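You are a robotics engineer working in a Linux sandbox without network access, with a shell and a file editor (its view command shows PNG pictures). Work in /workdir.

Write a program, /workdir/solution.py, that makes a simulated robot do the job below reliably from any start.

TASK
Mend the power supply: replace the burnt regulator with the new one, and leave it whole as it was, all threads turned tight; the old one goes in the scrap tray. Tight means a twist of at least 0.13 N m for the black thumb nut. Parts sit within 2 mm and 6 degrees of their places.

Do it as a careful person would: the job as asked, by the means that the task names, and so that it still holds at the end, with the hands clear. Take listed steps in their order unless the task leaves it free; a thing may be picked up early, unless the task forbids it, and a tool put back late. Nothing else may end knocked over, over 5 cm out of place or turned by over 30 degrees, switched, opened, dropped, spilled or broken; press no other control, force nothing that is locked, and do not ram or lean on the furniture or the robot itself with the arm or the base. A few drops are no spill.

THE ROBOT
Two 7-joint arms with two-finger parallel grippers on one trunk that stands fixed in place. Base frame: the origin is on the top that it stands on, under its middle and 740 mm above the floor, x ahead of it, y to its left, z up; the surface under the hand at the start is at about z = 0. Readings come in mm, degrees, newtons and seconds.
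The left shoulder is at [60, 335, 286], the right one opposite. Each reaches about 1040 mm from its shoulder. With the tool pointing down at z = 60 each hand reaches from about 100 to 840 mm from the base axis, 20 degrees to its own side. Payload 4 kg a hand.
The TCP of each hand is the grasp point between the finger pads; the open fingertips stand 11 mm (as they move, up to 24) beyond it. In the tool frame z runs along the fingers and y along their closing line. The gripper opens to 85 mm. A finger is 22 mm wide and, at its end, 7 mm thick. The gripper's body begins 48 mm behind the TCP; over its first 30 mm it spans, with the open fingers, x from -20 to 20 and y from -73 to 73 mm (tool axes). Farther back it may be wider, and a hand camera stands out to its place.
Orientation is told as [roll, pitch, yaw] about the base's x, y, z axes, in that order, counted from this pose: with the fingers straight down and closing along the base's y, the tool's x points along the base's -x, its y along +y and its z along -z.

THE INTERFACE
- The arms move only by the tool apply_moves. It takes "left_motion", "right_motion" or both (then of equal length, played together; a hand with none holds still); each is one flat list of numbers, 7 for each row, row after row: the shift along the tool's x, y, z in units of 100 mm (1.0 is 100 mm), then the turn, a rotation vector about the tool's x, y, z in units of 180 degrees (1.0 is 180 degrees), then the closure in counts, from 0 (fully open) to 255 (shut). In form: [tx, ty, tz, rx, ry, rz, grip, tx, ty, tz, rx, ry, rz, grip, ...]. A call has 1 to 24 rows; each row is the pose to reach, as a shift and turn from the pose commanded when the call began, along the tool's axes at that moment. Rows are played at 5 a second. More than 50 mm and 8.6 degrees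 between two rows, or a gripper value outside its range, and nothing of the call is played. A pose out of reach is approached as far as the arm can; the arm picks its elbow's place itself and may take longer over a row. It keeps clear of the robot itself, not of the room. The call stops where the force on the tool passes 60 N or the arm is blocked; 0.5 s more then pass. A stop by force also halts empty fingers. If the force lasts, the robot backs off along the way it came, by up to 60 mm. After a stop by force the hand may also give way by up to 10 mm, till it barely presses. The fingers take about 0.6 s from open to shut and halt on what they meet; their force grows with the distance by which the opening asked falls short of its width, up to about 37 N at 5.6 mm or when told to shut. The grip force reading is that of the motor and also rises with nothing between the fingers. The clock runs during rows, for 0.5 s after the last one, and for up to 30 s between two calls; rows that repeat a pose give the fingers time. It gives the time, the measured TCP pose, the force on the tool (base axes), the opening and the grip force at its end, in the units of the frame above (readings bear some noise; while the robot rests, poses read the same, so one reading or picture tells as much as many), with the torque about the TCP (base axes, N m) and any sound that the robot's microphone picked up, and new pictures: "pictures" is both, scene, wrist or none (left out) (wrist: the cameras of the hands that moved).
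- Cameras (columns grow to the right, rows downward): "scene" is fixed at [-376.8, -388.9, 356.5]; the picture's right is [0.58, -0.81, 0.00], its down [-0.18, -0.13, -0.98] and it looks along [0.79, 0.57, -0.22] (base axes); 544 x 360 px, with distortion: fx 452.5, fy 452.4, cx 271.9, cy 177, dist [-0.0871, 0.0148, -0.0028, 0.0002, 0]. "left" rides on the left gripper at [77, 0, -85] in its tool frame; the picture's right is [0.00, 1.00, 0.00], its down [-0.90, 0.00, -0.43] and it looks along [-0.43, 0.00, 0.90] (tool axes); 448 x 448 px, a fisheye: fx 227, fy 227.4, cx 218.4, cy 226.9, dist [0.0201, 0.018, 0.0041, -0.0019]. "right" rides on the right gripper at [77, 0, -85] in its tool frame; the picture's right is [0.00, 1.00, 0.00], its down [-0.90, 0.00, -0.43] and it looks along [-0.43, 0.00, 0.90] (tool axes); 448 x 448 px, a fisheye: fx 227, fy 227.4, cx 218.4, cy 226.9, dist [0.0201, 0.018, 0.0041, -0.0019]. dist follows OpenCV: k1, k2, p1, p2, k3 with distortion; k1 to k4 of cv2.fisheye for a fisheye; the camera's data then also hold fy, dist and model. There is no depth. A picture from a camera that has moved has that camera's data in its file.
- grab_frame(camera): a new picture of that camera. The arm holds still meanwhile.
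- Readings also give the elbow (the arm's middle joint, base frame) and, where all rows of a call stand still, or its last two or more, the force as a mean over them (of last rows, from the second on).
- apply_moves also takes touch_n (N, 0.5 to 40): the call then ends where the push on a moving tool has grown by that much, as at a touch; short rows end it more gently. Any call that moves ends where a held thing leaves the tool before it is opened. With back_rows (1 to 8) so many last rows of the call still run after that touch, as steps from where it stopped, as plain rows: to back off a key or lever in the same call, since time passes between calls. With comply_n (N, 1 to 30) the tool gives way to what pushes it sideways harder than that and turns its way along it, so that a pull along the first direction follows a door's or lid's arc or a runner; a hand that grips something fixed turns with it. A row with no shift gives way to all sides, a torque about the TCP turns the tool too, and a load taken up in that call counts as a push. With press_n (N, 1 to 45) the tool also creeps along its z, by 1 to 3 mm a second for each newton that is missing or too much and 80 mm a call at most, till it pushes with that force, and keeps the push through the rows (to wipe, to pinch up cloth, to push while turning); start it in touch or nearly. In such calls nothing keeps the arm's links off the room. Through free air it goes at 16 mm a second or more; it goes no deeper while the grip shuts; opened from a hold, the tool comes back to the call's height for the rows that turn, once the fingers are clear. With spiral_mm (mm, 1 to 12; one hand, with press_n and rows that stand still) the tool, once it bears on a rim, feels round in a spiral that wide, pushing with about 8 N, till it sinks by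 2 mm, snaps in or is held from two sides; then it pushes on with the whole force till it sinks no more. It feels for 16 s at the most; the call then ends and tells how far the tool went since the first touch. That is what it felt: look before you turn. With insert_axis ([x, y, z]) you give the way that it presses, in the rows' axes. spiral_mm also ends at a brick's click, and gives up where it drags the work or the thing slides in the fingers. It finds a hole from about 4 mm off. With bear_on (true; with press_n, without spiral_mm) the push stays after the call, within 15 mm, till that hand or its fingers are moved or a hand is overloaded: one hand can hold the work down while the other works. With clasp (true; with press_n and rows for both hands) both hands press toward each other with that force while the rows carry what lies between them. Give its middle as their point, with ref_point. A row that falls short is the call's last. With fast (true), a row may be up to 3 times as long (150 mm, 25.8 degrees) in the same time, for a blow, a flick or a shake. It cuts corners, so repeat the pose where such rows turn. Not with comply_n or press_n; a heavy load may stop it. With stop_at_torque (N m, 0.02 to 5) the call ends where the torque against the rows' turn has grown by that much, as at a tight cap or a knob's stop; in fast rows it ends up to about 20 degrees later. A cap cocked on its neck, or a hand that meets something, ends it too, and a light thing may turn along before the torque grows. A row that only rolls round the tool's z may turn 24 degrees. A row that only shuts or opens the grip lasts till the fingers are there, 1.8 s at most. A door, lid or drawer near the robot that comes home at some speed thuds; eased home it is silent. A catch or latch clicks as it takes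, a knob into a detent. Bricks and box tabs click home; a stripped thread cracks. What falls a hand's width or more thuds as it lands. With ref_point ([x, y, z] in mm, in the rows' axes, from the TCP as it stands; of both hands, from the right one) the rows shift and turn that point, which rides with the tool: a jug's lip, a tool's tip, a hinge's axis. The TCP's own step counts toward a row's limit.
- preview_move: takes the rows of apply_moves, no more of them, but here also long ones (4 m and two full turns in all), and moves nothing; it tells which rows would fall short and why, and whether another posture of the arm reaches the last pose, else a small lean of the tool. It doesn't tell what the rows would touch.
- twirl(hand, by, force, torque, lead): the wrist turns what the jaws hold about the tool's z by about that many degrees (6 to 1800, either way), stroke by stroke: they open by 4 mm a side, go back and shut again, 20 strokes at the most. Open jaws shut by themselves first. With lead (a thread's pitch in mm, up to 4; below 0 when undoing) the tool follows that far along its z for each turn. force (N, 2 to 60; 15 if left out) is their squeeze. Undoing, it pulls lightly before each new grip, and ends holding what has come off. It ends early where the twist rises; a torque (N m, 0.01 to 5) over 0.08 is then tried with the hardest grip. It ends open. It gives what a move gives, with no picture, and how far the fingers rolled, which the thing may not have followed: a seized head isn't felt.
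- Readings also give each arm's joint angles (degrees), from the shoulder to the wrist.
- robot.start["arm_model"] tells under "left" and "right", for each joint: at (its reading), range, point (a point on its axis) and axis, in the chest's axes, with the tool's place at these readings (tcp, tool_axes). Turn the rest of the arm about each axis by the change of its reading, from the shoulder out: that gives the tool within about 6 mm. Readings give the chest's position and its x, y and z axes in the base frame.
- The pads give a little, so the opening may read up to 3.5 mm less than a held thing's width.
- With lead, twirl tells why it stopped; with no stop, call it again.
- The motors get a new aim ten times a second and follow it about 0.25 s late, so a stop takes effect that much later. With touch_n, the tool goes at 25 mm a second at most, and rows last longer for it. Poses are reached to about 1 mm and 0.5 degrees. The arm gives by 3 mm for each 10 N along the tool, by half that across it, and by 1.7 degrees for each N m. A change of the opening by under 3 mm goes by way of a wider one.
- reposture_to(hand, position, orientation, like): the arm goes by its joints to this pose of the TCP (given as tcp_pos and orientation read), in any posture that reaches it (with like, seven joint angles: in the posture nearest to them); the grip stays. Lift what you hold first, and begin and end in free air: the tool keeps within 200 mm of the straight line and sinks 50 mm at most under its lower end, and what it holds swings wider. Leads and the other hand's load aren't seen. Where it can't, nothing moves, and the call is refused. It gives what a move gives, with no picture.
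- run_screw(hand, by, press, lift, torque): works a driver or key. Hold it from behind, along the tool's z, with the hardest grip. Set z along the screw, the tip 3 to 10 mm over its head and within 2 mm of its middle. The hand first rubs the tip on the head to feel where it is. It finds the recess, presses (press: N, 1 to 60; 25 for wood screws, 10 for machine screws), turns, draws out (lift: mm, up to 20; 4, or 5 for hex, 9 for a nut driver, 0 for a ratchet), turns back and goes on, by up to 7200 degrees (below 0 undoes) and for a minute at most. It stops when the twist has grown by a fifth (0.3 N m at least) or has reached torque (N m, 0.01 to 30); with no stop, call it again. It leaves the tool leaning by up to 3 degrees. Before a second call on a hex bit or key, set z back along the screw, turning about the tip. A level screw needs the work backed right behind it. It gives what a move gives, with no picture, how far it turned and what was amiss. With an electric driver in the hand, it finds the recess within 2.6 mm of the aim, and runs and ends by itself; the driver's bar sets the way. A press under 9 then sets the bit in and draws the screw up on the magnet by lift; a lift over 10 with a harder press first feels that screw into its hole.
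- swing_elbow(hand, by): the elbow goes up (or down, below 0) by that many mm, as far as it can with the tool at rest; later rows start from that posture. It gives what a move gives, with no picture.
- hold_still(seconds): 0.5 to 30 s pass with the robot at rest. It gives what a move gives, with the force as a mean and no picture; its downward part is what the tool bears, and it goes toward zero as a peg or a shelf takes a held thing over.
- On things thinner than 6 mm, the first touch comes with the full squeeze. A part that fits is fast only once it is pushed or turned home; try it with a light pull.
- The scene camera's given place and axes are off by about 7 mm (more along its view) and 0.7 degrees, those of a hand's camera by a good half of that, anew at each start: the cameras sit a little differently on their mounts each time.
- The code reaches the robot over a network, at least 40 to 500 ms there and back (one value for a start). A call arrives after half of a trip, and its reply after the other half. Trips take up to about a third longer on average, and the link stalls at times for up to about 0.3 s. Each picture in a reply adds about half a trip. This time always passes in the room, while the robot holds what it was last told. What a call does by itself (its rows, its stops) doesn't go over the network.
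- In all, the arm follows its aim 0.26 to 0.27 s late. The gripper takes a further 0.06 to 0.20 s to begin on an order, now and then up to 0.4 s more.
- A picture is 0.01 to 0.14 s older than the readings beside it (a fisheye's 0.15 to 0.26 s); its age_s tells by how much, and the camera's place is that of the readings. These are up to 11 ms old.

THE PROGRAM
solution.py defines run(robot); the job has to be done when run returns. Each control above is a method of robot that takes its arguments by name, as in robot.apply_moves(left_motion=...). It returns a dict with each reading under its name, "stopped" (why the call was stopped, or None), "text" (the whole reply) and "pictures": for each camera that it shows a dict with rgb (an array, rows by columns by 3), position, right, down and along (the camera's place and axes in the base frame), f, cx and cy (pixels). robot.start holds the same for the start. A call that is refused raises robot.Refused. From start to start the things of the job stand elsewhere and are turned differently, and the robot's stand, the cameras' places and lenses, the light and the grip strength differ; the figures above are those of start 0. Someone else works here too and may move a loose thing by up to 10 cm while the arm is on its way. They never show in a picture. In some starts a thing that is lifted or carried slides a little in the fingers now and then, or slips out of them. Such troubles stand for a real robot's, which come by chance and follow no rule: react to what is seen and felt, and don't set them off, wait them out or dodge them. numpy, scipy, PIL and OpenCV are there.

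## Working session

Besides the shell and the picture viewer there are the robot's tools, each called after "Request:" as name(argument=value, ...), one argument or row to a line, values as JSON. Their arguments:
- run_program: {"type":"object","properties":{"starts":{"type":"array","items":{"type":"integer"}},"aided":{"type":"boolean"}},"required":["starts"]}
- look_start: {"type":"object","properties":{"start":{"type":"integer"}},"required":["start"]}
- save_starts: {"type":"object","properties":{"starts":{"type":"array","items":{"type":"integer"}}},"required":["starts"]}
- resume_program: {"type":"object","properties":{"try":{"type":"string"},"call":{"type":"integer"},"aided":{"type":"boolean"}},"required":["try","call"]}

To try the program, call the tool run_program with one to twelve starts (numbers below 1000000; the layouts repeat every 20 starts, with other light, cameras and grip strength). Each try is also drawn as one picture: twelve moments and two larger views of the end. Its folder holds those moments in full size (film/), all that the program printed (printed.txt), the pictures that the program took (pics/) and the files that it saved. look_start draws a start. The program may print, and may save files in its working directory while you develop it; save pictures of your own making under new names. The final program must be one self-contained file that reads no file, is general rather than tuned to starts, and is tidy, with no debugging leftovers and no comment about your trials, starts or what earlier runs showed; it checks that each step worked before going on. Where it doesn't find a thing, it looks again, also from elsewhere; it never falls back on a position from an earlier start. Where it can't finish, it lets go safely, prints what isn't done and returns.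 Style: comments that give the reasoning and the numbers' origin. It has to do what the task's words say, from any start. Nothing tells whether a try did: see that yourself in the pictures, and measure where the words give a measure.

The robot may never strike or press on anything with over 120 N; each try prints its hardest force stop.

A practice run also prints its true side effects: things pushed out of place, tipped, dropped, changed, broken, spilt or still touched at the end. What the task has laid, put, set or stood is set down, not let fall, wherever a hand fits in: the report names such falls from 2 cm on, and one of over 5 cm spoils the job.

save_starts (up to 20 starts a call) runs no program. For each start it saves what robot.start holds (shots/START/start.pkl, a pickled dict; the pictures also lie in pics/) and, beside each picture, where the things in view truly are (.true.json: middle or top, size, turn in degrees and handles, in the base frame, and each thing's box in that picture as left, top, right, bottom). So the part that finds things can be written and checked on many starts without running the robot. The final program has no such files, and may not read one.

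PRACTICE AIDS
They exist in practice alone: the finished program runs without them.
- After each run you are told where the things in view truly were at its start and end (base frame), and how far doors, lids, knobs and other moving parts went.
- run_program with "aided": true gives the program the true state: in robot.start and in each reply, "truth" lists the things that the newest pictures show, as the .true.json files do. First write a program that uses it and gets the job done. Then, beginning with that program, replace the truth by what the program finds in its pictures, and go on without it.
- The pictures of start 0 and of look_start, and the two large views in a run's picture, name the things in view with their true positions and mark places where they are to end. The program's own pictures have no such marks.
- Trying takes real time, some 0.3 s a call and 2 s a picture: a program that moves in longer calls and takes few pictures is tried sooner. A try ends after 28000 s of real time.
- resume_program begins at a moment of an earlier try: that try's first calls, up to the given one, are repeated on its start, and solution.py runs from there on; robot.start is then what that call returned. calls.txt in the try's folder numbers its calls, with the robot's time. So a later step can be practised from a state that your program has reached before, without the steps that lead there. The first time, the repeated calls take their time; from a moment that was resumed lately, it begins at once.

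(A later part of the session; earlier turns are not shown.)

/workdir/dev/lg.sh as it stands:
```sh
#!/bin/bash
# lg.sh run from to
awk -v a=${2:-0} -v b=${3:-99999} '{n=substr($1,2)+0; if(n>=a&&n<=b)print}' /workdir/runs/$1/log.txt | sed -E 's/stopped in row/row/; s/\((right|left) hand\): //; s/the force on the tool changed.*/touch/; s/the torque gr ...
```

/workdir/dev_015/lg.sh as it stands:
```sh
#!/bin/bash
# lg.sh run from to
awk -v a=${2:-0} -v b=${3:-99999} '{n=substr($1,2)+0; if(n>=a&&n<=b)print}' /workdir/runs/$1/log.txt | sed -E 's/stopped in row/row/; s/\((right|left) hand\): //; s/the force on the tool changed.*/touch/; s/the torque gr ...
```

Request:
run_program(
  starts=[40,41,42,43,44,45,46,47,48,49,50,51],
  aided=true,
)

```text
start 40: the program ran to its end; ended at 918 s after 454 calls; force stops 0; side effects: none; picture: runs/018_start40/film.png
truly, at the start (base frame, mm): power supply case middle [285.0, 149.0, 55.0], turned -100.0 degrees; regulator middle [160.0, 57.0, 7.0], turned 171.0 degrees; supply cover middle [290.0, 148.0, 84.0], turned -100.0 degrees; black thumb nut middle [299.0, 199.0, 109.0], turned -100.0 degrees; black thumb nut middle [282.0, 96.0, 109.0], turned -100.0 degrees; scrap tray top [307.0, -84.0, 4.0], turned -44.0 degrees; oscilloscope time knob middle [576.0, 489.0, 115.0], turned to 0.0 degrees (shut 0.0, open 270.0); oscilloscope scale knob middle [574.0, 531.0, 115.0], turned to 0.0 degrees (shut 0.0, open 270.0); power supply leaflet middle [565.0, 116.0, 133.0], turned -93.0 degrees; scrap tray middle [307.0, -84.0, 13.0], turned -44.0 degrees; oscilloscope level knob middle [575.0, 511.0, 72.0], turned to 0.0 degrees (shut 0.0, open 270.0); fifth socket switch middle [756.0, 435.0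, 337.0], turned to -7.0 degrees (shut -7.0, open 7.0); oscilloscope middle [644.0, 620.0, 80.0], turned -87.0 degrees; oscilloscope power button middle [569.0, 741.0, 19.0], slid to -0.0 (shut 0.0, open 2.0)
truly, at the end (base frame, mm): power supply case middle [285.0, 148.0, 55.0], turned -100.0 degrees; supply cover middle [291.0, 148.0, 84.0], turned -100.0 degrees; black thumb nut middle [193.0, -28.0, 6.0], turned 5.0 degrees; black thumb nut middle [143.0, 153.0, 6.0], turned 67.0 degrees; burnt regulator middle [303.0, -87.0, 11.0], turned -134.0 degrees; scrap tray top [307.0, -84.0, 4.0], turned -44.0 degrees; oscilloscope time knob middle [576.0, 489.0, 115.0], turned to 0.0 degrees (shut 0.0, open 270.0); power supply leaflet middle [565.0, 116.0, 133.0], turned -93.0 degrees; oscilloscope scale knob middle [574.0, 531.0, 115.0], turned to 0.0 degrees (shut 0.0, open 270.0); sixth socket switch middle [756.0, 405.0, 337.0], turned to 7.0 degrees (shut -7.0, open 7.0); oscilloscope level knob middle [575.0, 511.0, 72.0], turned to 0.0 degrees (shut 0.0, open 270.0); fifth socket switch middle [756.0, 435.0, 337.0], turned to -7.0 degrees (shut -7.0, open 7.0); tool box lid middle [613.0, -380.0, 167.0], turned to -0.0 degrees (shut 0.0, open 105.0)
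truly, parts that move: oscilloscope time knob turns from 0 (shut) to 270 (open) degrees: 0 at the start, 0 to 0 on the way, 0 at the end; oscilloscope scale knob turns from 0 (shut) to 270 (open) degrees: 0 at the start, 0 to 0 on the way, 0 at the end; oscilloscope level knob turns from 0 (shut) to 270 (open) degrees: 0 at the start, 0 to 0 on the way, 0 at the end; fifth socket switch turns from -7 (shut) to 7 (open) degrees: -7 at the start, -7 to -7 on the way, -7 at the end; oscilloscope power button slides from 0 (shut) to 2 (open) mm: -0 at the start, -0 to -0 on the way, -0 at the end; tool box lid turns from 0 (shut) to 105 (open) degrees: -0 at the start, -0 to -0 on the way, -0 at the end; sixth socket switch turns from -7 (shut) to 7 (open) degrees: 7 at the start, 7 to 7 on the way, 7 at the end
[400] Trying again: the cover does not sit right.
[454] Stopped: the cover is nowhere to be seen. Not done: fit the cover; screw the first nut tight; screw the second nut tight.

start 41: the program ran to its end; ended at 825 s after 508 calls; force stops 0; side effects: none; picture: runs/018_start41/film.png
truly, at the start (base frame, mm): power supply case middle [274.0, 233.0, 55.0], turned -92.0 degrees; regulator middle [354.0, 48.0, 7.0], turned -39.0 degrees; supply cover middle [280.0, 233.0, 84.0], turned -92.0 degrees; black thumb nut middle [282.0, 285.0, 109.0], turned -92.0 degrees; black thumb nut middle [278.0, 181.0, 109.0], turned -92.0 degrees; scrap tray top [434.0, -160.0, 4.0], turned -90.0 degrees; oscilloscope time knob middle [676.0, 489.0, 115.0], turned to 0.0 degrees (shut 0.0, open 270.0); oscilloscope scale knob middle [674.0, 531.0, 115.0], turned to 0.0 degrees (shut 0.0, open 270.0); oscilloscope level knob middle [675.0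, 511.0, 72.0], turned to 0.0 degrees (shut 0.0, open 270.0); power supply leaflet middle [537.0, 183.0, 133.0], turned -88.0 degrees; fifth socket switch middle [856.0, 435.0, 337.0], turned to -7.0 degrees (shut -7.0, open 7.0); sixth socket switch middle [856.0, 405.0, 337.0], turned to 7.0 degrees (shut -7.0, open 7.0); oscilloscope middle [744.0, 620.0, 80.0], turned -87.0 degrees; scrap tray middle [434.0, -160.0, 13.0], turned -90.0 degrees
truly, at the end (base frame, mm): power supply case middle [274.0, 233.0, 55.0], turned -92.0 degrees; supply cover middle [280.0, 233.0, 84.0], turned -92.0 degrees; black thumb nut middle [275.0, 19.0, 6.0], turned -80.0 degrees; black thumb nut middle [144.0, 152.0, 6.0], turned 72.0 degrees; burnt regulator middle [436.0, -159.0, 11.0], turned -136.0 degrees; scrap tray top [434.0, -160.0, 4.0], turned -90.0 degrees; power supply leaflet middle [537.0, 183.0, 133.0], turned -88.0 degrees; oscilloscope scale knob middle [674.0, 531.0, 115.0], turned to 0.0 degrees (shut 0.0, open 270.0)
truly, parts that move: oscilloscope time knob turns from 0 (shut) to 270 (open) degrees: 0 at the start, 0 to 0 on the way, 0 at the end; oscilloscope scale knob turns from 0 (shut) to 270 (open) degrees: 0 at the start, 0 to 0 on the way, 0 at the end; oscilloscope level knob turns from 0 (shut) to 270 (open) degrees: 0 at the start, 0 to 0 on the way, 0 at the end; fifth socket switch turns from -7 (shut) to 7 (open) degrees: -7 at the start, -7 to -7 on the way, -7 at the end; sixth socket switch turns from -7 (shut) to 7 (open) degrees: 7 at the start, 7 to 7 on the way, 7 at the end; tool box lid turns from 0 (shut) to 105 (open) degrees: -0 at the start, -0 to -0 on the way, -0 at the end
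[295] Trying again: the hand fell short of its goal.
[333] Trying again: the hand fell short of its goal.
[456] Trying again: the cover does not sit right.
[508] Stopped: the cover is nowhere to be seen. Not done: fit the cover; screw the first nut tight; screw the second nut tight.

start 42: the program ran to its end; ended at 1019 s after 550 calls; force stops 0; side effects: none; picture: runs/018_start42/film.png
truly, at the start (base frame, mm): power supply case middle [327.0, 224.0, 55.0], turned -47.0 degrees; regulator middle [281.0, -35.0, 7.0], turned -12.0 degrees; supply cover middle [332.0, 228.0, 84.0], turned -47.0 degrees; black thumb nut middle [296.0, 266.0, 109.0], turned -47.0 degrees; black thumb nut middle [367.0, 190.0, 109.0], turned -47.0 degrees; scrap tray top [384.0, -60.0, 4.0], turned -90.0 degrees; oscilloscope time knob middle [626.0, 589.0, 115.0], turned to 0.0 degrees (shut 0.0, open 270.0); oscilloscope scale knob middle [624.0, 631.0, 115.0], turned to 0.0 degrees (shut 0.0, open 270.0); scrap tray middle [384.0, -60.0, 13.0], turned -90.0 degrees; oscilloscope level knob middle [625.0, 611.0, 72.0], turned to 0.0 degrees (shut 0.0, open 270.0); power supply leaflet middle [647.0, 189.0, 133.0], turned -90.0 degrees; oscilloscope middle [694.0, 720.0, 80.0], turned -87.0 degrees
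truly, at the end (base frame, mm): power supply case middle [326.0, 223.0, 55.0], turned -47.0 degrees; regulator middle [331.0, 227.0, 55.0], turned -47.0 degrees; supply cover middle [331.0, 227.0, 84.0], turned -48.0 degrees; black thumb nut middle [295.0, 265.0, 109.0], turned -86.0 degrees; black thumb nut middle [366.0, 189.0, 109.0], turned -87.0 degrees; burnt regulator middle [383.0, -59.0, 11.0], turned -136.0 degrees; scrap tray top [384.0, -60.0, 4.0], turned -90.0 degrees; oscilloscope time knob middle [626.0, 589.0, 115.0], turned to 0.0 degrees (shut 0.0, open 270.0); oscilloscope scale knob middle [624.0, 631.0, 115.0], turned to 0.0 degrees (shut 0.0, open 270.0); power supply leaflet middle [647.0, 189.0, 133.0], turned -90.0 degrees; oscilloscope level knob middle [625.0, 611.0, 72.0], turned to 0.0 degrees (shut 0.0, open 270.0); scrap tray middle [384.0, -60.0, 13.0], turned -90.0 degrees
truly, parts that move: oscilloscope time knob turns from 0 (shut) to 270 (open) degrees: 0 at the start, 0 to 0 on the way, 0 at the end; oscilloscope scale knob turns from 0 (shut) to 270 (open) degrees: 0 at the start, 0 to 0 on the way, 0 at the end; oscilloscope level knob turns from 0 (shut) to 270 (open) degrees: 0 at the start, 0 to 0 on the way, 0 at the end; tool box lid turns from 0 (shut) to 105 (open) degrees: -0 at the start, -0 to -0 on the way, -0 at the end
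[328] Trying again: the fan has moved.
[335] Trying again: the fan was not where it was last seen.
[418] Trying again: the power supply was not where it was last seen.
[549] Done: the new regulator is in, the supply is closed, and the burnt one is in the scrap tray.

start 43: the program ran to its end; ended at 739 s after 432 calls; force stops 0; side effects: none; picture: runs/018_start43/film.png
truly, at the start (base frame, mm): power supply case middle [235.0, 141.0, 55.0], turned -119.0 degrees; regulator middle [264.0, -29.0, 7.0], turned -117.0 degrees; supply cover middle [241.0, 138.0, 84.0], turned -119.0 degrees; black thumb nut middle [266.0, 184.0, 109.0], turned -119.0 degrees; black thumb nut middle [215.0, 93.0, 109.0], turned -119.0 degrees; scrap tray top [384.0, -160.0, 4.0], turned -90.0 degrees; oscilloscope time knob middle [626.0, 489.0, 115.0], turned to 0.0 degrees (shut 0.0, open 270.0); oscilloscope scale knob middle [624.0, 531.0, 115.0], turned to 0.0 degrees (shut 0.0, open 270.0); oscilloscope level knob middle [625.0, 511.0, 72.0], turned to 0.0 degrees (shut 0.0, open 270.0); oscilloscope middle [694.0, 620.0, 80.0], turned -87.0 degrees; power supply leaflet middle [625.0, 53.0, 133.0], turned -88.0 degrees; scrap tray middle [384.0, -160.0, 13.0], turned -90.0 degrees
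truly, at the end (base frame, mm): power supply case middle [236.0, 140.0, 55.0], turned -118.0 degrees; supply cover middle [241.0, 137.0, 84.0], turned -118.0 degrees; black thumb nut middle [384.0, 212.0, 6.0], turned -107.0 degrees; black thumb nut middle [350.0, 55.0, 6.0], turned -155.0 degrees; burnt regulator middle [384.0, -162.0, 11.0], turned -135.0 degrees; scrap tray top [384.0, -160.0, 4.0], turned -90.0 degrees; oscilloscope time knob middle [626.0, 489.0, 115.0], turned to 0.0 degrees (shut 0.0, open 270.0); oscilloscope scale knob middle [624.0, 531.0, 115.0], turned to 0.0 degrees (shut 0.0, open 270.0); oscilloscope level knob middle [625.0, 511.0, 72.0], turned to 0.0 degrees (shut 0.0, open 270.0); power supply leaflet middle [625.0, 53.0, 133.0], turned -88.0 degrees; tool box lid middle [663.0, -380.0, 167.0], turned to -0.0 degrees (shut 0.0, open 105.0)
truly, parts that move: oscilloscope time knob turns from 0 (shut) to 270 (open) degrees: 0 at the start, 0 to 0 on the way, 0 at the end; oscilloscope scale knob turns from 0 (shut) to 270 (open) degrees: 0 at the start, 0 to 0 on the way, 0 at the end; oscilloscope level knob turns from 0 (shut) to 270 (open) degrees: 0 at the start, 0 to 0 on the way, 0 at the end; tool box lid turns from 0 (shut) to 105 (open) degrees: -0 at the start, -0 to -0 on the way, -0 at the end
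[379] Trying again: the cover does not sit right.
[432] Stopped: the cover is nowhere to be seen. Not done: fit the cover; screw the first nut tight; screw the second nut tight.

start 44: the program ran to its end; ended at 785 s after 443 calls; force stops 0; side effects: none; picture: runs/018_start44/film.png
truly, at the start (base frame, mm): power supply case middle [284.0, 233.0, 55.0], turned -114.0 degrees; regulator middle [194.0, -42.0, 7.0], turned 133.0 degrees; supply cover middle [290.0, 230.0, 84.0], turned -114.0 degrees; black thumb nut middle [311.0, 278.0, 109.0], turned -114.0 degrees; black thumb nut middle [269.0, 183.0, 109.0], turned -114.0 degrees; scrap tray top [352.0, 27.0, 4.0], turned -170.0 degrees; power supply leaflet middle [577.0, 4.0, 133.0], turned -91.0 degrees; scrap tray middle [352.0, 27.0, 13.0], turned -170.0 degrees; oscilloscope scale knob middle [674.0, 481.0, 115.0], turned to 0.0 degrees (shut 0.0, open 270.0); oscilloscope time knob middle [676.0, 439.0, 115.0], turned to 0.0 degrees (shut 0.0, open 270.0); oscilloscope level knob middle [675.0, 461.0, 72.0], turned to 0.0 degrees (shut 0.0, open 270.0); oscilloscope middle [744.0, 570.0, 80.0], turned -87.0 degrees
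truly, at the end (base frame, mm): power supply case middle [285.0, 232.0, 55.0], turned -113.0 degrees; supply cover middle [290.0, 230.0, 84.0], turned -113.0 degrees; black thumb nut middle [180.0, 56.0, 6.0], turned -6.0 degrees; black thumb nut middle [134.0, 152.0, 6.0], turned 46.0 degrees; burnt regulator middle [346.0, 24.0, 11.0], turned -125.0 degrees; scrap tray top [352.0, 27.0, 4.0], turned -170.0 degrees; oscilloscope time knob middle [676.0, 439.0, 115.0], turned to 0.0 degrees (shut 0.0, open 270.0); oscilloscope scale knob middle [674.0, 481.0, 115.0], turned to 0.0 degrees (shut 0.0, open 270.0); oscilloscope level knob middle [675.0, 461.0, 72.0], turned to 0.0 degrees (shut 0.0, open 270.0); power supply leaflet middle [577.0, 4.0, 133.0], turned -91.0 degrees; scrap tray middle [352.0, 27.0, 13.0], turned -170.0 degrees
truly, parts that move: oscilloscope scale knob turns from 0 (shut) to 270 (open) degrees: 0 at the start, 0 to 0 on the way, 0 at the end; oscilloscope time knob turns from 0 (shut) to 270 (open) degrees: 0 at the start, 0 to 0 on the way, 0 at the end; oscilloscope level knob turns from 0 (shut) to 270 (open) degrees: 0 at the start, 0 to 0 on the way, 0 at the end; tool box lid turns from 0 (shut) to 105 (open) degrees: -0 at the start, -0 to -0 on the way, -0 at the end
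[391] Trying again: the cover does not sit right.
[443] Stopped: the cover is nowhere to be seen. Not done: fit the cover; screw the first nut tight; screw the second nut tight.

start 45: the program ran to its end; ended at 1044 s after 541 calls; force stops 0; side effects: none; picture: runs/018_start45/film.png
truly, at the start (base frame, mm): power supply case middle [445.0, 241.0, 55.0], turned -76.0 degrees; regulator middle [279.0, -47.0, 7.0], turned 174.0 degrees; supply cover middle [450.0, 243.0, 84.0], turned -76.0 degrees; black thumb nut middle [438.0, 293.0, 109.0], turned -76.0 degrees; black thumb nut middle [463.0, 192.0, 109.0], turned -76.0 degrees; scrap tray top [413.0, -37.0, 4.0], turned 170.0 degrees; oscilloscope time knob middle [676.0, 539.0, 115.0], turned to 0.0 degrees (shut 0.0, open 270.0); scrap tray middle [413.0, -37.0, 13.0], turned 170.0 degrees; oscilloscope scale knob middle [674.0, 581.0, 115.0], turned to 0.0 degrees (shut 0.0, open 270.0); oscilloscope level knob middle [675.0, 561.0, 72.0], turned to 0.0 degrees (shut 0.0, open 270.0); fifth socket switch middle [856.0, 485.0, 337.0], turned to -7.0 degrees (shut -7.0, open 7.0); sixth socket switch middle [856.0, 455.0, 337.0], turned to 7.0 degrees (shut -7.0, open 7.0); oscilloscope middle [744.0, 670.0, 80.0], turned -87.0 degrees; power supply leaflet middle [684.0, 161.0, 133.0], turned -82.0 degrees
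truly, at the end (base frame, mm): power supply case middle [443.0, 242.0, 55.0], turned -77.0 degrees; supply cover middle [450.0, 243.0, 84.0], turned -77.0 degrees; black thumb nut middle [437.0, 294.0, 109.0], turned 109.0 degrees; black thumb nut middle [461.0, 193.0, 109.0], turned 16.0 degrees; burnt regulator middle [415.0, -39.0, 11.0], turned -55.0 degrees; scrap tray top [413.0, -37.0, 4.0], turned 170.0 degrees; power supply leaflet middle [684.0, 161.0, 133.0], turned -82.0 degrees; oscilloscope time knob middle [676.0, 539.0, 115.0], turned to 0.0 degrees (shut 0.0, open 270.0); oscilloscope scale knob middle [674.0, 581.0, 115.0], turned to 0.0 degrees (shut 0.0, open 270.0); oscilloscope level knob middle [675.0, 561.0, 72.0], turned to 0.0 degrees (shut 0.0, open 270.0); scrap tray middle [413.0, -37.0, 13.0], turned 170.0 degrees
truly, parts that move: oscilloscope time knob turns from 0 (shut) to 270 (open) degrees: 0 at the start, 0 to 0 on the way, 0 at the end; oscilloscope scale knob turns from 0 (shut) to 270 (open) degrees: 0 at the start, 0 to 0 on the way, 0 at the end; oscilloscope level knob turns from 0 (shut) to 270 (open) degrees: 0 at the start, 0 to 0 on the way, 0 at the end; fifth socket switch turns from -7 (shut) to 7 (open) degrees: -7 at the start, -7 to -7 on the way, -7 at the end; sixth socket switch turns from -7 (shut) to 7 (open) degrees: 7 at the start, 7 to 7 on the way, 7 at the end; tool box lid turns from 0 (shut) to 105 (open) degrees: -0 at the start, -0 to -0 on the way, -0 at the end; oscilloscope power button slides from 0 (shut) to 2 (open) mm: -0 at the start, -0 to -0 on the way, -0 at the end
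[540] Done: the new regulator is in, the supply is closed, and the burnt one is in the scrap tray.

start 46: the program ran to its end; ended at 900 s after 539 calls; force stops 0; side effects: none; picture: runs/018_start46/film.png
truly, at the start (base frame, mm): power supply case middle [196.0, 91.0, 55.0], turned -66.0 degrees; regulator middle [394.0, -157.0, 7.0], turned 104.0 degrees; supply cover middle [202.0, 94.0, 84.0], turned -66.0 degrees; black thumb nut middle [181.0, 141.0, 109.0], turned -66.0 degrees; black thumb nut middle [223.0, 46.0, 109.0], turned -66.0 degrees; scrap tray top [434.0, -310.0, 4.0], turned -90.0 degrees; oscilloscope time knob middle [676.0, 339.0, 115.0], turned to 0.0 degrees (shut 0.0, open 270.0); oscilloscope scale knob middle [674.0, 381.0, 115.0], turned to 0.0 degrees (shut 0.0, open 270.0); oscilloscope level knob middle [675.0, 361.0, 72.0], turned to 0.0 degrees (shut 0.0, open 270.0); power supply leaflet middle [589.0, 70.0, 133.0], turned -96.0 degrees; fifth socket switch middle [856.0, 285.0, 337.0], turned to -7.0 degrees (shut -7.0, open 7.0); sixth socket switch middle [856.0, 255.0, 337.0], turned to 7.0 degrees (shut -7.0, open 7.0); scrap tray middle [434.0, -310.0, 13.0], turned -90.0 degrees; oscilloscope middle [744.0, 470.0, 80.0], turned -87.0 degrees
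truly, at the end (base frame, mm): power supply case middle [198.0, 92.0, 55.0], turned -66.0 degrees; regulator middle [203.0, 95.0, 55.0], turned -66.0 degrees; supply cover middle [203.0, 94.0, 84.0], turned -66.0 degrees; black thumb nut middle [182.0, 142.0, 109.0], turned -103.0 degrees; black thumb nut middle [224.0, 47.0, 109.0], turned -104.0 degrees; burnt regulator middle [434.0, -309.0, 11.0], turned 180.0 degrees; scrap tray top [434.0, -310.0, 4.0], turned -90.0 degrees
truly, parts that move: oscilloscope time knob turns from 0 (shut) to 270 (open) degrees: 0 at the start, 0 to 0 on the way, 0 at the end; oscilloscope scale knob turns from 0 (shut) to 270 (open) degrees: 0 at the start, 0 to 0 on the way, 0 at the end; oscilloscope level knob turns from 0 (shut) to 270 (open) degrees: 0 at the start, 0 to 0 on the way, 0 at the end; fifth socket switch turns from -7 (shut) to 7 (open) degrees: -7 at the start, -7 to -7 on the way, -7 at the end; sixth socket switch turns from -7 (shut) to 7 (open) degrees: 7 at the start, 7 to 7 on the way, 7 at the end; tool box lid turns from 0 (shut) to 105 (open) degrees: -0 at the start, -0 to -0 on the way, -0 at the end
[538] Done: the new regulator is in, the supply is closed, and the burnt one is in the scrap tray.

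start 47: the program ran to its end; ended at 902 s after 531 calls; force stops 0; side effects: none; picture: runs/018_start47/film.png
truly, at the start (base frame, mm): power supply case middle [264.0, 27.0, 55.0], turned -69.0 degrees; regulator middle [175.0, -150.0, 7.0], turned 122.0 degrees; supply cover middle [270.0, 29.0, 84.0], turned -69.0 degrees; black thumb nut middle [251.0, 77.0, 109.0], turned -69.0 degrees; black thumb nut middle [289.0, -20.0, 109.0], turned -69.0 degrees; scrap tray top [307.0, -163.0, 4.0], turned -85.0 degrees; tool box lid middle [613.0, -480.0, 167.0], turned to -0.0 degrees (shut 0.0, open 105.0); power supply leaflet middle [552.0, 47.0, 133.0], turned -69.0 degrees; scrap tray middle [307.0, -163.0, 13.0], turned -85.0 degrees; tool box middle [614.0, -480.0, 62.0], turned -92.0 degrees; oscilloscope time knob middle [576.0, 389.0, 115.0], turned to 0.0 degrees (shut 0.0, open 270.0)
truly, at the end (base frame, mm): power supply case middle [264.0, 27.0, 55.0], turned -69.0 degrees; supply cover middle [270.0, 30.0, 84.0], turned -69.0 degrees; black thumb nut middle [251.0, 78.0, 109.0], turned 71.0 degrees; black thumb nut middle [288.0, -19.0, 109.0], turned -153.0 degrees; burnt regulator middle [308.0, -163.0, 11.0], turned -85.0 degrees; scrap tray top [307.0, -163.0, 4.0], turned -85.0 degrees; power supply leaflet middle [552.0, 47.0, 133.0], turned -69.0 degrees; tool box lid middle [613.0, -480.0, 167.0], turned to -0.0 degrees (shut 0.0, open 105.0); scrap tray middle [307.0, -163.0, 13.0], turned -85.0 degrees; tool box middle [614.0, -480.0, 62.0], turned -92.0 degrees
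truly, parts that move: tool box lid turns from 0 (shut) to 105 (open) degrees: -0 at the start, -0 to -0 on the way, -0 at the end; oscilloscope time knob turns from 0 (shut) to 270 (open) degrees: 0 at the start, 0 to 0 on the way, 0 at the end; oscilloscope scale knob turns from 0 (shut) to 270 (open) degrees: 0 at the start, 0 to 0 on the way, 0 at the end; oscilloscope level knob turns from 0 (shut) to 270 (open) degrees: 0 at the start, 0 to 0 on the way, 0 at the end; oscilloscope power button slides from 0 (shut) to 2 (open) mm: -0 at the start, -0 to -0 on the way, -0 at the end
[262] Trying again: the new regulator was not where it was last seen.
[530] Done: the new regulator is in, the supply is closed, and the burnt one is in the scrap tray.

start 48: the program ran to its end; ended at 743 s after 465 calls; force stops 0; side effects: none; picture: runs/018_start48/film.png
truly, at the start (base frame, mm): power supply case middle [389.0, 138.0, 55.0], turned -95.0 degrees; regulator middle [383.0, -17.0, 7.0], turned 103.0 degrees; supply cover middle [395.0, 137.0, 84.0], turned -95.0 degrees; black thumb nut middle [399.0, 189.0, 109.0], turned -95.0 degrees; black thumb nut middle [391.0, 86.0, 109.0], turned -95.0 degrees; scrap tray top [303.0, -171.0, 4.0], turned 164.0 degrees; scrap tray middle [303.0, -171.0, 13.0], turned 164.0 degrees; oscilloscope time knob middle [676.0, 439.0, 115.0], turned to 0.0 degrees (shut 0.0, open 270.0); oscilloscope scale knob middle [674.0, 481.0, 115.0], turned to 0.0 degrees (shut 0.0, open 270.0); oscilloscope level knob middle [675.0, 461.0, 72.0], turned to 0.0 degrees (shut 0.0, open 270.0); power supply leaflet middle [683.0, 86.0, 133.0], turned -80.0 degrees; sixth socket switch middle [856.0, 355.0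, 337.0], turned to 7.0 degrees (shut -7.0, open 7.0); fifth socket switch middle [856.0, 385.0, 337.0], turned to -7.0 degrees (shut -7.0, open 7.0); oscilloscope middle [744.0, 570.0, 80.0], turned -87.0 degrees
truly, at the end (base frame, mm): power supply case middle [388.0, 138.0, 55.0], turned -95.0 degrees; supply cover middle [394.0, 137.0, 84.0], turned -95.0 degrees; black thumb nut middle [481.0, -4.0, 6.0], turned -80.0 degrees; black thumb nut middle [373.0, 286.0, 6.0], turned 84.0 degrees; burnt regulator middle [306.0, -173.0, 11.0], turned -61.0 degrees; scrap tray top [303.0, -171.0, 4.0], turned 164.0 degrees; scrap tray middle [303.0, -171.0, 13.0], turned 164.0 degrees; tool box lid middle [713.0, -430.0, 167.0], turned to -0.0 degrees (shut 0.0, open 105.0); oscilloscope scale knob middle [674.0, 481.0, 115.0], turned to 0.0 degrees (shut 0.0, open 270.0); tool box middle [714.0, -430.0, 62.0], turned -92.0 degrees
truly, parts that move: oscilloscope time knob turns from 0 (shut) to 270 (open) degrees: 0 at the start, 0 to 0 on the way, 0 at the end; oscilloscope scale knob turns from 0 (shut) to 270 (open) degrees: 0 at the start, 0 to 0 on the way, 0 at the end; oscilloscope level knob turns from 0 (shut) to 270 (open) degrees: 0 at the start, 0 to 0 on the way, 0 at the end; sixth socket switch turns from -7 (shut) to 7 (open) degrees: 7 at the start, 7 to 7 on the way, 7 at the end; fifth socket switch turns from -7 (shut) to 7 (open) degrees: -7 at the start, -7 to -7 on the way, -7 at the end; tool box lid turns from 0 (shut) to 105 (open) degrees: -0 at the start, -0 to -0 on the way, -0 at the end; oscilloscope power button slides from 0 (shut) to 2 (open) mm: -0 at the start, -0 to -0 on the way, -0 at the end
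[307] Trying again: the heat sink has moved.
[314] Trying again: the heat sink was not where it was last seen.
[412] Trying again: the cover does not sit right.
[465] Stopped: the cover is nowhere to be seen. Not done: fit the cover; screw the first nut tight; screw the second nut tight.

start 49: the program ran to its end; ended at 975 s after 576 calls; force stops 0; side effects: none; picture: runs/018_start49/film.png
truly, at the start (base frame, mm): power supply case middle [304.0, -57.0, 55.0], turned 10.0 degrees; regulator middle [71.0, -80.0, 7.0], turned -17.0 degrees; supply cover middle [303.0, -51.0, 84.0], turned 10.0 degrees; black thumb nut middle [252.0, -61.0, 109.0], turned 10.0 degrees; black thumb nut middle [354.0, -42.0, 109.0], turned 10.0 degrees; scrap tray top [16.0, 160.0, 4.0], turned 90.0 degrees
truly, at the end (base frame, mm): power supply case middle [303.0, -57.0, 55.0], turned 10.0 degrees; regulator middle [302.0, -50.0, 55.0], turned 10.0 degrees; supply cover middle [302.0, -51.0, 84.0], turned 10.0 degrees; black thumb nut middle [251.0, -60.0, 109.0], turned -158.0 degrees; black thumb nut middle [353.0, -42.0, 109.0], turned 11.0 degrees; burnt regulator middle [18.0, 161.0, 11.0], turned 0.0 degrees; scrap tray top [16.0, 160.0, 4.0], turned 90.0 degrees; scrap tray middle [16.0, 160.0, 13.0], turned 90.0 degrees
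truly, parts that move: tool box lid turns from 0 (shut) to 105 (open) degrees: -0 at the start, -0 to -0 on the way, -0 at the end
[162] Trying again: the second nut slipped out.
[278] Trying again: the new regulator needs another grip.
[319] Trying again: the heat sink has moved.
[326] Trying again: the heat sink was not where it was last seen.
[575] Done: the new regulator is in, the supply is closed, and the burnt one is in the scrap tray.

start 50: the program ran to its end; ended at 1030 s after 635 calls; force stops 1, the hardest at 160 N; side effects: supply sink on the floor; supply fan on the floor; supply cover on the floor; supply nut1 on the floor; supply case is still touched; pressed on the robot itself with the arm or base; picture: runs/018_start50/film.png
truly, at the start (base frame, mm): power supply case middle [133.0, 131.0, 55.0], turned -105.0 degrees; regulator middle [277.0, -248.0, 7.0], turned -89.0 degrees; supply cover middle [139.0, 129.0, 84.0], turned -105.0 degrees; black thumb nut middle [153.0, 179.0, 109.0], turned -105.0 degrees; black thumb nut middle [126.0, 79.0, 109.0], turned -105.0 degrees; scrap tray top [282.0, -105.0, 4.0], turned 54.0 degrees; oscilloscope scale knob middle [574.0, 481.0, 115.0], turned to 0.0 degrees (shut 0.0, open 270.0); oscilloscope time knob middle [576.0, 439.0, 115.0], turned to 0.0 degrees (shut 0.0, open 270.0); power supply leaflet middle [593.0, 49.0, 133.0], turned -89.0 degrees; scrap tray middle [282.0, -105.0, 13.0], turned 54.0 degrees; oscilloscope level knob middle [575.0, 461.0, 72.0], turned to 0.0 degrees (shut 0.0, open 270.0); fifth socket switch middle [756.0, 385.0, 337.0], turned to -7.0 degrees (shut -7.0, open 7.0); oscilloscope middle [644.0, 570.0, 80.0], turned -87.0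 degrees; oscilloscope power button middle [569.0, 692.0, 19.0], slid to -0.0 (shut 0.0, open 2.0)
truly, at the end (base frame, mm): power supply case middle [75.0, -275.0, 364.0], turned 15.0 degrees; regulator middle [95.0, -292.0, 7.0], turned -2.0 degrees; black thumb nut middle [111.0, -276.0, 298.0], turned 150.0 degrees; burnt regulator middle [286.0, -103.0, 11.0], turned -126.0 degrees; scrap tray top [282.0, -105.0, 4.0], turned 54.0 degrees; scrap tray middle [282.0, -105.0, 13.0], turned 54.0 degrees; tool box lid middle [613.0, -430.0, 167.0], turned to -0.0 degrees (shut 0.0, open 105.0); power supply leaflet middle [593.0, 49.0, 133.0], turned -89.0 degrees
truly, parts that move: oscilloscope scale knob turns from 0 (shut) to 270 (open) degrees: 0 at the start, 0 to 0 on the way, 0 at the end; oscilloscope time knob turns from 0 (shut) to 270 (open) degrees: 0 at the start, 0 to 0 on the way, 0 at the end; oscilloscope level knob turns from 0 (shut) to 270 (open) degrees: 0 at the start, 0 to 0 on the way, 0 at the end; fifth socket switch turns from -7 (shut) to 7 (open) degrees: -7 at the start, -7 to -7 on the way, -7 at the end; oscilloscope power button slides from 0 (shut) to 2 (open) mm: -0 at the start, -0 to -0 on the way, -0 at the end; tool box lid turns from 0 (shut) to 105 (open) degrees: -0 at the start, -0 to -0 on the way, -0 at the end
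[273] Trying again: the new regulator slipped out.
[317] Trying again: the heat sink has moved.
[552] Trying again: the second nut slipped out.
[558] Trying again: the hand fell short of its goal.
[634] Stopped: the second nut is out of reach. Not done: screw the second nut tight.

start 51: the program ran to its end; ended at 770 s after 430 calls; force stops 0; side effects: none; picture: runs/018_start51/film.png
truly, at the start (base frame, mm): power supply case middle [344.0, 230.0, 55.0], turned -22.0 degrees; regulator middle [216.0, 52.0, 7.0], turned -60.0 degrees; supply cover middle [346.0, 236.0, 84.0], turned -22.0 degrees; black thumb nut middle [298.0, 255.0, 109.0], turned -22.0 degrees; black thumb nut middle [395.0, 217.0, 109.0], turned -22.0 degrees; scrap tray top [358.0, 3.0, 4.0], turned 95.0 degrees; scrap tray middle [358.0, 3.0, 13.0], turned 95.0 degrees; power supply leaflet middle [641.0, 122.0, 133.0], turned -97.0 degrees; oscilloscope time knob middle [676.0, 539.0, 115.0], turned to 0.0 degrees (shut 0.0, open 270.0); oscilloscope scale knob middle [674.0, 581.0, 115.0], turned to 0.0 degrees (shut 0.0, open 270.0); oscilloscope level knob middle [675.0, 561.0, 72.0], turned to 0.0 degrees (shut 0.0, open 270.0); sixth socket switch middle [856.0, 455.0, 337.0], turned to 7.0 degrees (shut -7.0, open 7.0); fifth socket switch middle [856.0, 485.0, 337.0], turned to -7.0 degrees (shut -7.0, open 7.0)
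truly, at the end (base frame, mm): power supply case middle [344.0, 229.0, 55.0], turned -22.0 degrees; supply cover middle [346.0, 235.0, 84.0], turned -22.0 degrees; black thumb nut middle [444.0, 332.0, 6.0], turned 107.0 degrees; black thumb nut middle [372.0, 380.0, 6.0], turned 108.0 degrees; burnt regulator middle [359.0, 2.0, 11.0], turned -40.0 degrees; scrap tray top [358.0, 3.0, 4.0], turned 95.0 degrees; tool box lid middle [713.0, -330.0, 167.0], turned to -0.0 degrees (shut 0.0, open 105.0); tool box middle [714.0, -330.0, 62.0], turned -92.0 degrees; oscilloscope scale knob middle [674.0, 581.0, 115.0], turned to 0.0 degrees (shut 0.0, open 270.0); oscilloscope time knob middle [676.0, 539.0, 115.0], turned to 0.0 degrees (shut 0.0, open 270.0); scrap tray middle [358.0, 3.0, 13.0], turned 95.0 degrees
truly, parts that move: oscilloscope time knob turns from 0 (shut) to 270 (open) degrees: 0 at the start, 0 to 0 on the way, 0 at the end; oscilloscope scale knob turns from 0 (shut) to 270 (open) degrees: 0 at the start, 0 to 0 on the way, 0 at the end; oscilloscope level knob turns from 0 (shut) to 270 (open) degrees: 0 at the start, 0 to 0 on the way, 0 at the end; sixth socket switch turns from -7 (shut) to 7 (open) degrees: 7 at the start, 7 to 7 on the way, 7 at the end; fifth socket switch turns from -7 (shut) to 7 (open) degrees: -7 at the start, -7 to -7 on the way, -7 at the end; tool box lid turns from 0 (shut) to 105 (open) degrees: -0 at the start, -0 to -0 on the way, -0 at the end; oscilloscope power button slides from 0 (shut) to 2 (open) mm: -0 at the start, -0 to -0 on the way, -0 at the end
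[377] Trying again: the cover does not sit right.
[430] Stopped: the cover is nowhere to be seen. Not done: fit the cover; screw the first nut tight; screw the second nut tight.
```

```bash
cd /workdir/runs; ../dev/lg.sh 018_start50 520 600; echo; grep -h " sits " 018_*/log.txt | cut -c1-150
```

```text
[521 916]  parked left
[527 925]  track second nut True 1.00 288.1 138.9 0.0 179.9 0.0 TRUE [288. 140.] z0.0 y-135.0 t0
[530 932]  track second nut True 0.98 287.7 138.8 0.0 180.0 0.0 TRUE [288. 140.] z0.0 y-135.0 t0
[535 938]  hold second nut right 287.9 138.6 26.7 -180.0 180.0 turn -64 held [-0.2  0.  26.7] gap 22.9 F [0.5, 0.3, -0.4]
[540 946]  stroke 130
[544 950]  track power supply True 0.51 139.5 126.0 0.0 -104.0 0.0 TRUE [139.8 127.5] z0.0 y-104.0 t0
[544 950]  measure second nut 0.65 held [-0.2  0.  24.6] 153.7 177.5 137.0 -165.1 0.1 TRUE [154. 177.] z134.0 y-121.0 t8
[549 955]  track power supply True 0.59 139.5 126.3 0.0 -104.4 0.0 TRUE [139.8 127.5] z0.0 y-104.0 t0
[549 955]  measure second nut 0.59 held [-0.2  0.  24.9] 152.2 176.3 118.9 -164.6 0.4 TRUE [152. 176.] z116.0 y-121.0 t9
[551 958]   move {'touch_n': 4} [152.5, 176.3, 135.7] [-0.1, 0.1, -165.1] F [0.3, 0.4, -0.1] T [-0.02, 0.0, 0.01] gap 22.9 row 3 touch
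[552 960]   move {'press_n': 5} [192.2, 108.3, 186.8] [13.1, 15.0, -142.5] F [16.5, -2.3, 6.1] T [0.24, 1.66, -0.08] gap 0.0 row 2 the force on the tool passed its limit at 16 the right upper arm lean
[552 960] PRINT Trying again: the second nut slipped out.
[552 960] STEP 12 screw the second nut tight real 1281
[555 963]   move {} [306.7, 41.1, 185.6] [2.6, 4.2, 169.4] F [0.5, 0.2, -0.1] T [-0.02, 0.01, -0.04] gap 85.4  the right upper arm leant on something, up to 61557 N hardest press of base, trunk or arm
[556 964]   move {} [306.8, 41.1, 185.5] [2.6, 4.2, 169.4] F [-0.1, -0.5, 0.4] T [-0.01, 0.02, 0.0] gap 85.4  the right upper arm leant on something, up to 61559 N hardest press of base, trunk or arm 
[557 965]   move {} [306.8, 41.1, 185.5] [2.6, 4.2, 169.4] F [0.4, -0.2, 0.5] T [0.0, -0.01, 0.01] gap 85.4  the right upper arm leant on something, up to 61559 N hardest press of base, trunk or arm s
[558 966]   move {} [306.8, 41.1, 185.5] [2.6, 4.2, 169.4] F [-0.3, -0.7, 0.2] T [0.02, 0.0, -0.02] gap 85.4  the right upper arm leant on something, up to 61559 N hardest press of base, trunk or arm 
[558 966] PRINT Trying again: the hand fell short of its goal.
[558 966] STEP 12 screw the second nut tight real 1287
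[561 968]   move {} [200.1, 107.2, 200.6] [0.2, 0.1, -177.4] F [0.0, -1.2, 0.1] T [-0.01, -0.01, 0.04] gap 85.4  the right upper arm leant on something, up to 61557 N hardest press of base, trunk or a
[562 969]   move {} [200.1, 107.2, 200.7] [0.2, 0.0, -177.4] F [-0.4, 0.6, -0.8] T [-0.04, 0.04, 0.02] gap 85.4  the right upper arm leant on something, up to 61543 N hardest press of base, trunk or a
[563 969]  spot second nut False 200.4 107.5 163.4 -145.9 19.8 TRUE [  11. -273.] z266.0 y-129.0 t147
[566 976]   move {} [200.8, 107.5, 270.7] [0.2, 0.0, -37.7] F [0.3, 0.2, 0.2] T [0.0, 0.0, 0.02] gap 85.4  the right upper arm leant on something, up to 61537 N hardest press of base, trunk or arm so 
[567 977]   move {} [200.8, 107.5, 270.6] [0.2, 0.0, -37.7] F [-0.2, 0.0, -1.2] T [0.02, 0.05, 0.03] gap 85.4  the right upper arm leant on something, up to 61468 N hardest press of base, trunk or arm
[568 977]  spot second nut False 200.4 107.5 163.4 -145.9 19.8 TRUE [  27. -263.] z283.0 y-141.0 t159
[571 983]   move {} [291.6, -79.8, 330.1] [0.1, 0.1, -90.0] F [0.4, -0.5, -0.6] T [-0.01, 0.01, -0.01] gap 85.4  the right upper arm leant on something, up to 61459 N hardest press of base, trunk or a
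[572 984]   move {} [291.6, -79.7, 330.1] [0.1, 0.1, -90.0] F [0.1, -0.1, -0.1] T [0.01, -0.01, 0.03] gap 85.4  the right upper arm leant on something, up to 61393 N hardest press of base, trunk or ar
[573 984]  spot second nut False 200.4 107.5 163.4 -145.9 19.8 TRUE [  31. -267.] z307.0 y-143.0 t176
[576 990]   move {} [239.2, 150.7, 329.6] [-0.2, -0.2, -90.0] F [-0.9, -0.5, -0.3] T [0.02, 0.0, -0.01] gap 85.4  the right upper arm leant on something, up to 61384 N hardest press of base, trunk or 
[577 990]   move {} [239.2, 150.6, 329.7] [-0.2, -0.1, -90.0] F [0.4, -0.2, -0.6] T [0.0, -0.02, 0.01] gap 85.4  the right upper arm leant on something, up to 61353 N hardest press of base, trunk or a
[578 990]  spot second nut False 200.4 107.5 163.4 -145.9 19.8 TRUE [  30. -261.] z273.0 y-145.0 t152
[581 996]   move {} [400.6, -300.2, 329.6] [-0.3, 0.0, -90.0] F [-0.7, -0.8, 0.2] T [0.0, 0.04, 0.02] gap 85.4  the right upper arm leant on something, up to 61348 N hardest press of base, trunk or ar
[582 997]   move {} [400.7, -300.2, 329.7] [-0.2, 0.0, -90.0] F [-0.2, -0.3, -0.3] T [-0.04, 0.0, 0.0] gap 85.4  the right upper arm leant on something, up to 61323 N hardest press of base, trunk or a
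[583 997]  spot second nut False 200.4 107.5 163.4 -145.9 19.8 TRUE [  71. -260.] z303.0 y-176.0 t174
[585 1004]   move {} [300.5, -560.8, 338.5] [-0.1, 0.0, 136.8] F [-0.6, 1.0, 0.5] T [-0.02, -0.02, -0.03] gap 85.4  the right upper arm leant on something, up to 61321 N hardest press of base, trunk o
[585 1004]  parked right
[588 1010]   move {} [200.1, 107.7, 304.4] [0.2, 0.1, 51.7] F [-0.1, 0.1, 0.2] T [0.03, 0.04, -0.02] gap 85.2  the right upper arm leant on something, up to 61334 N hardest press of base, trunk or arm
[589 1012]   move {} [199.3, 108.1, 199.9] [0.2, 0.1, 51.8] F [0.7, -0.9, -0.8] T [0.01, -0.02, -0.02] gap 85.2  the right upper arm leant on something, up to 61339 N hardest press of base, trunk or a
[590 1013]   move {} [199.4, 108.0, 200.0] [0.1, 0.2, 51.8] F [-0.2, -0.6, 0.6] T [0.0, -0.01, -0.01] gap 85.2  the right upper arm leant on something, up to 61342 N hardest press of base, trunk or ar
[591 1013]  spot second nut False 200.4 107.5 163.4 -145.9 19.8 TRUE [ 111. -276.] z287.0 y150.0 t162
[594 1020]   move {} [200.3, 107.4, 269.7] [0.2, 0.2, -168.3] F [-0.3, 0.7, -0.1] T [-0.01, 0.03, 0.0] gap 85.2  the right upper arm leant on something, up to 61365 N hardest press of base, trunk or a
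[595 1020]   move {} [200.3, 107.4, 269.6] [0.1, 0.2, -168.4] F [0.9, -0.3, 0.7] T [0.04, 0.0, -0.01] gap 85.2  the right upper arm leant on something, up to 61368 N hardest press of base, trunk or ar
[596 1020]  spot second nut True 104.2 -268.1 0.0 -146.0 0.0 TRUE [ 111. -276.] z287.0 y150.0 t162
[597 1020]   preview left (row 3: the arm would meet the other arm; short by 84.0 mm and 5.0 degrees; no clear posture reaches the last pose from here; it does
[598 1020]   preview left (row 5: the arm would meet the other arm; short by 88.0 mm and 8.0 degrees; no clear posture reaches the last pose from here; it does
[599 1020]   preview left (row 3: the arm would meet the other arm; short by 90.0 mm and 15.0 degrees; no clear posture reaches the last pose from here; it doe
[600 1020]   preview left (row 5: the arm would meet the other arm; short by 82.0 mm and 8.0 degrees; no clear posture reaches the last pose from here; it does

[296 630]  sits new regulator True 1.00 [ 0.4 -0.   0.   0.   0.   0. ] TRUE [290. 147.] z48.0 y-100.0 t0
[330 686]  sits heat sink True 0.87 [-0.3  0.1  0.   0.   0.  -0.3] TRUE [291. 148.] z62.0 y-100.0 t0
[364 759]  sits fan True 0.93 [ 0.7  0.7  0.   0.   0.  -0.2] TRUE [291. 147.] z83.0 y-100.0 t0
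[400 822]  sits cover False 0.51 [-0.2  0.1  0.   0.   0.  -0.1] TRUE [291. 148.] z48.0 y-100.0 t0
[365 633]  sits new regulator True 0.92 [ 0.2 -0.2  0.   0.   0.  -0. ] TRUE [280. 232.] z48.0 y-92.0 t0
[396 674]  sits heat sink True 0.90 [0.4 0.2 0.  0.  0.  0.2] TRUE [281. 232.] z62.0 y-92.0 t0
[427 713]  sits fan True 0.85 [ 0.  -0.3  0.   0.   0.   0. ] TRUE [280. 233.] z83.0 y-92.0 t0
[456 749]  sits cover False 0.51 [-0.5  0.   0.   0.   0.  -0. ] TRUE [280. 233.] z48.0 y-92.0 t0
[286 537]  sits new regulator True 0.99 [-0.1  0.1  0.   0.   0.   0.1] TRUE [331. 227.] z48.0 y-47.0 t0
[318 580]  sits heat sink True 0.85 [ 0.1 -0.   0.   0.   0.   0.2] TRUE [331. 227.] z62.0 y-47.0 t0
[365 651]  sits fan True 0.87 [-0.5 -0.   0.   0.   0.  -0.2] TRUE [330. 228.] z83.0 y-47.0 t0
[394 692]  sits cover True 0.73 [ 0.2 -0.3  0.   0.   0.  -0.1] TRUE [331. 227.] z48.0 y-47.0 t0
[290 536]  sits new regulator True 0.91 [ 0.   0.2  0.   0.   0.  -0.1] TRUE [241. 137.] z48.0 y-119.0 t0
[320 578]  sits heat sink True 0.75 [ 0.6 -0.1  0.   0.   0.  -0.1] TRUE [241. 137.] z62.0 y-118.0 t0
[349 615]  sits fan True 0.83 [ 0.7 -0.   0.   0.   0.  -0.3] TRUE [241. 136.] z83.0 y-119.0 t0
[379 654]  sits cover False 0.54 [ 0.1  0.1  0.   0.   0.  -0.1] TRUE [241. 137.] z48.0 y-118.0 t0
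[296 569]  sits new regulator True 0.87 [ 0.  0.  0.  0.  0. -0.] TRUE [291. 230.] z48.0 y-113.0 t0
[328 615]  sits heat sink True 0.92 [ 0.6 -0.1  0.   0.   0.   0.1] TRUE [290. 230.] z62.0 y-113.0 t0
[358 656]  sits fan True 0.94 [ 0.3 -0.1  0.   0.   0.   0. ] TRUE [290. 230.] z83.0 y-113.0 t0
[391 699]  sits cover False 0.58 [-0.1  0.   0.   0.   0.   0. ] TRUE [290. 230.] z48.0 y-113.0 t0
[294 566]  sits new regulator True 1.00 [ 0.3  0.2  0.   0.   0.  -0. ] TRUE [450. 242.] z48.0 y-77.0 t0
[324 612]  sits heat sink True 1.00 [-0.4 -0.1  0.   0.   0.  -0.2] TRUE [449. 243.] z62.0 y-77.0 t0
[356 660]  sits fan True 0.85 [ 0.1 -0.3  0.   0.   0.   0.1] TRUE [449. 242.] z83.0 y-77.0 t0
[390 723]  sits cover True 0.84 [ 0.1 -0.   0.   0.   0.   0.4] TRUE [450. 242.] z48.0 y-77.0 t0
[288 491]  sits new regulator True 0.97 [-0.3  0.   0.   0.   0.   0.1] TRUE [203.  95.] z48.0 y-66.0 t0
[320 530]  sits heat sink True 0.95 [-0.2  0.   0.   0.   0.   0.4] TRUE [203.  95.] z62.0 y-66.0 t0
[349 563]  sits fan True 0.86 [ 0.2 -0.2  0.   0.   0.   0. ] TRUE [203.  94.] z83.0 y-66.0 t0
[382 603]  sits cover True 0.76 [-0.  -0.6  0.   0.   0.  -0.1] TRUE [203.  95.] z48.0 y-66.0 t0
[296 512]  sits new regulator True 0.93 [ 0.1  0.1  0.   0.   0.  -0.1] TRUE [270.  28.] z48.0 y-69.0 t0
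[327 555]  sits heat sink True 0.96 [-0.   0.   0.   0.   0.  -0.1] TRUE [270.  28.] z62.0 y-69.0 t0
[356 587]  sits fan True 0.80 [-0.   0.4  0.   0.   0.  -0. ] TRUE [270.  29.] z83.0 y-69.0 t0
[386 625]  sits cover True 0.72 [-0.4 -0.5  0.   0.   0.  -0.1] TRUE [269.  29.] z48.0 y-69.0 t0
[299 511]  sits new regulator True 0.99 [0.3 0.3 0.  0.  0.  0. ] TRUE [395. 137.] z48.0 y-95.0 t0
[346 579]  sits heat sink True 0.86 [-0.3  0.   0.   0.   0.   0.2] TRUE [394. 137.] z62.0 y-94.0 t0
[377 620]  sits fan True 0.93 [-0.5  0.6  0.   0.   0.  -0.1] TRUE [395. 138.] z83.0 y-95.0 t0
[412 663]  sits cover False 0.59 [0.3 0.  0.  0.  0.  0.4] TRUE [394. 137.] z48.0 y-95.0 t0
[311 538]  sits new regulator True 1.00 [ 0.2 -0.1  0.   0.   0.   0. ] TRUE [303. -52.] z48.0 y10.0 t0
[361 607]  sits heat sink True 0.98 [ 0.2  0.1  0.   0.   0.  -0.1] TRUE [303. -51.] z62.0 y10.0 t0
[390 643]  sits fan True 0.90 [ 0.  -0.3  0.   0.   0.  -0.1] TRUE [303. -52.] z83.0 y10.0 t0
[422 681]  sits cover True 0.68 [-0.3 -0.7  0.   0.   0.   0.1] TRUE [302. -52.] z48.0 y10.0 t0
[309 560]  sits new regulator True 0.89 [-0.1  0.2  0.   0.   0.  -0. ] TRUE [140. 128.] z48.0 y-105.0 t0
[377 656]  sits heat sink True 0.91 [-0.3  0.3  0.   0.   0.  -0. ] TRUE [140. 128.] z62.0 y-105.0 t0
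[408 695]  sits fan True 0.89 [0.2 0.8 0.  0.  0.  0. ] TRUE [140. 128.] z83.0 y-105.0 t0
[440 750]  sits cover True 0.91 [-0.1 -0.3  0.   0.   0.   0.1] TRUE [140. 128.] z48.0 y-104.0 t0
[288 548]  sits new regulator True 1.00 [-0.3  0.1  0.   0.   0.  -0.1] TRUE [346. 235.] z48.0 y-22.0 t0
[319 593]  sits heat sink True 0.87 [-0.5  0.3  0.   0.   0.   0.1] TRUE [346. 236.] z62.0 y-22.0 t0
[348 636]  sits fan True 0.81 [-0.4  0.2  0.   0.   0.  -0.2] TRUE [346. 236.] z83.0 y-22.0 t0
[377 678]  sits cover False 0.60 [-0.2 -0.2  0.   0.   0.  -0.2] TRUE [346. 235.] z48.0 y-22.0 t0
```

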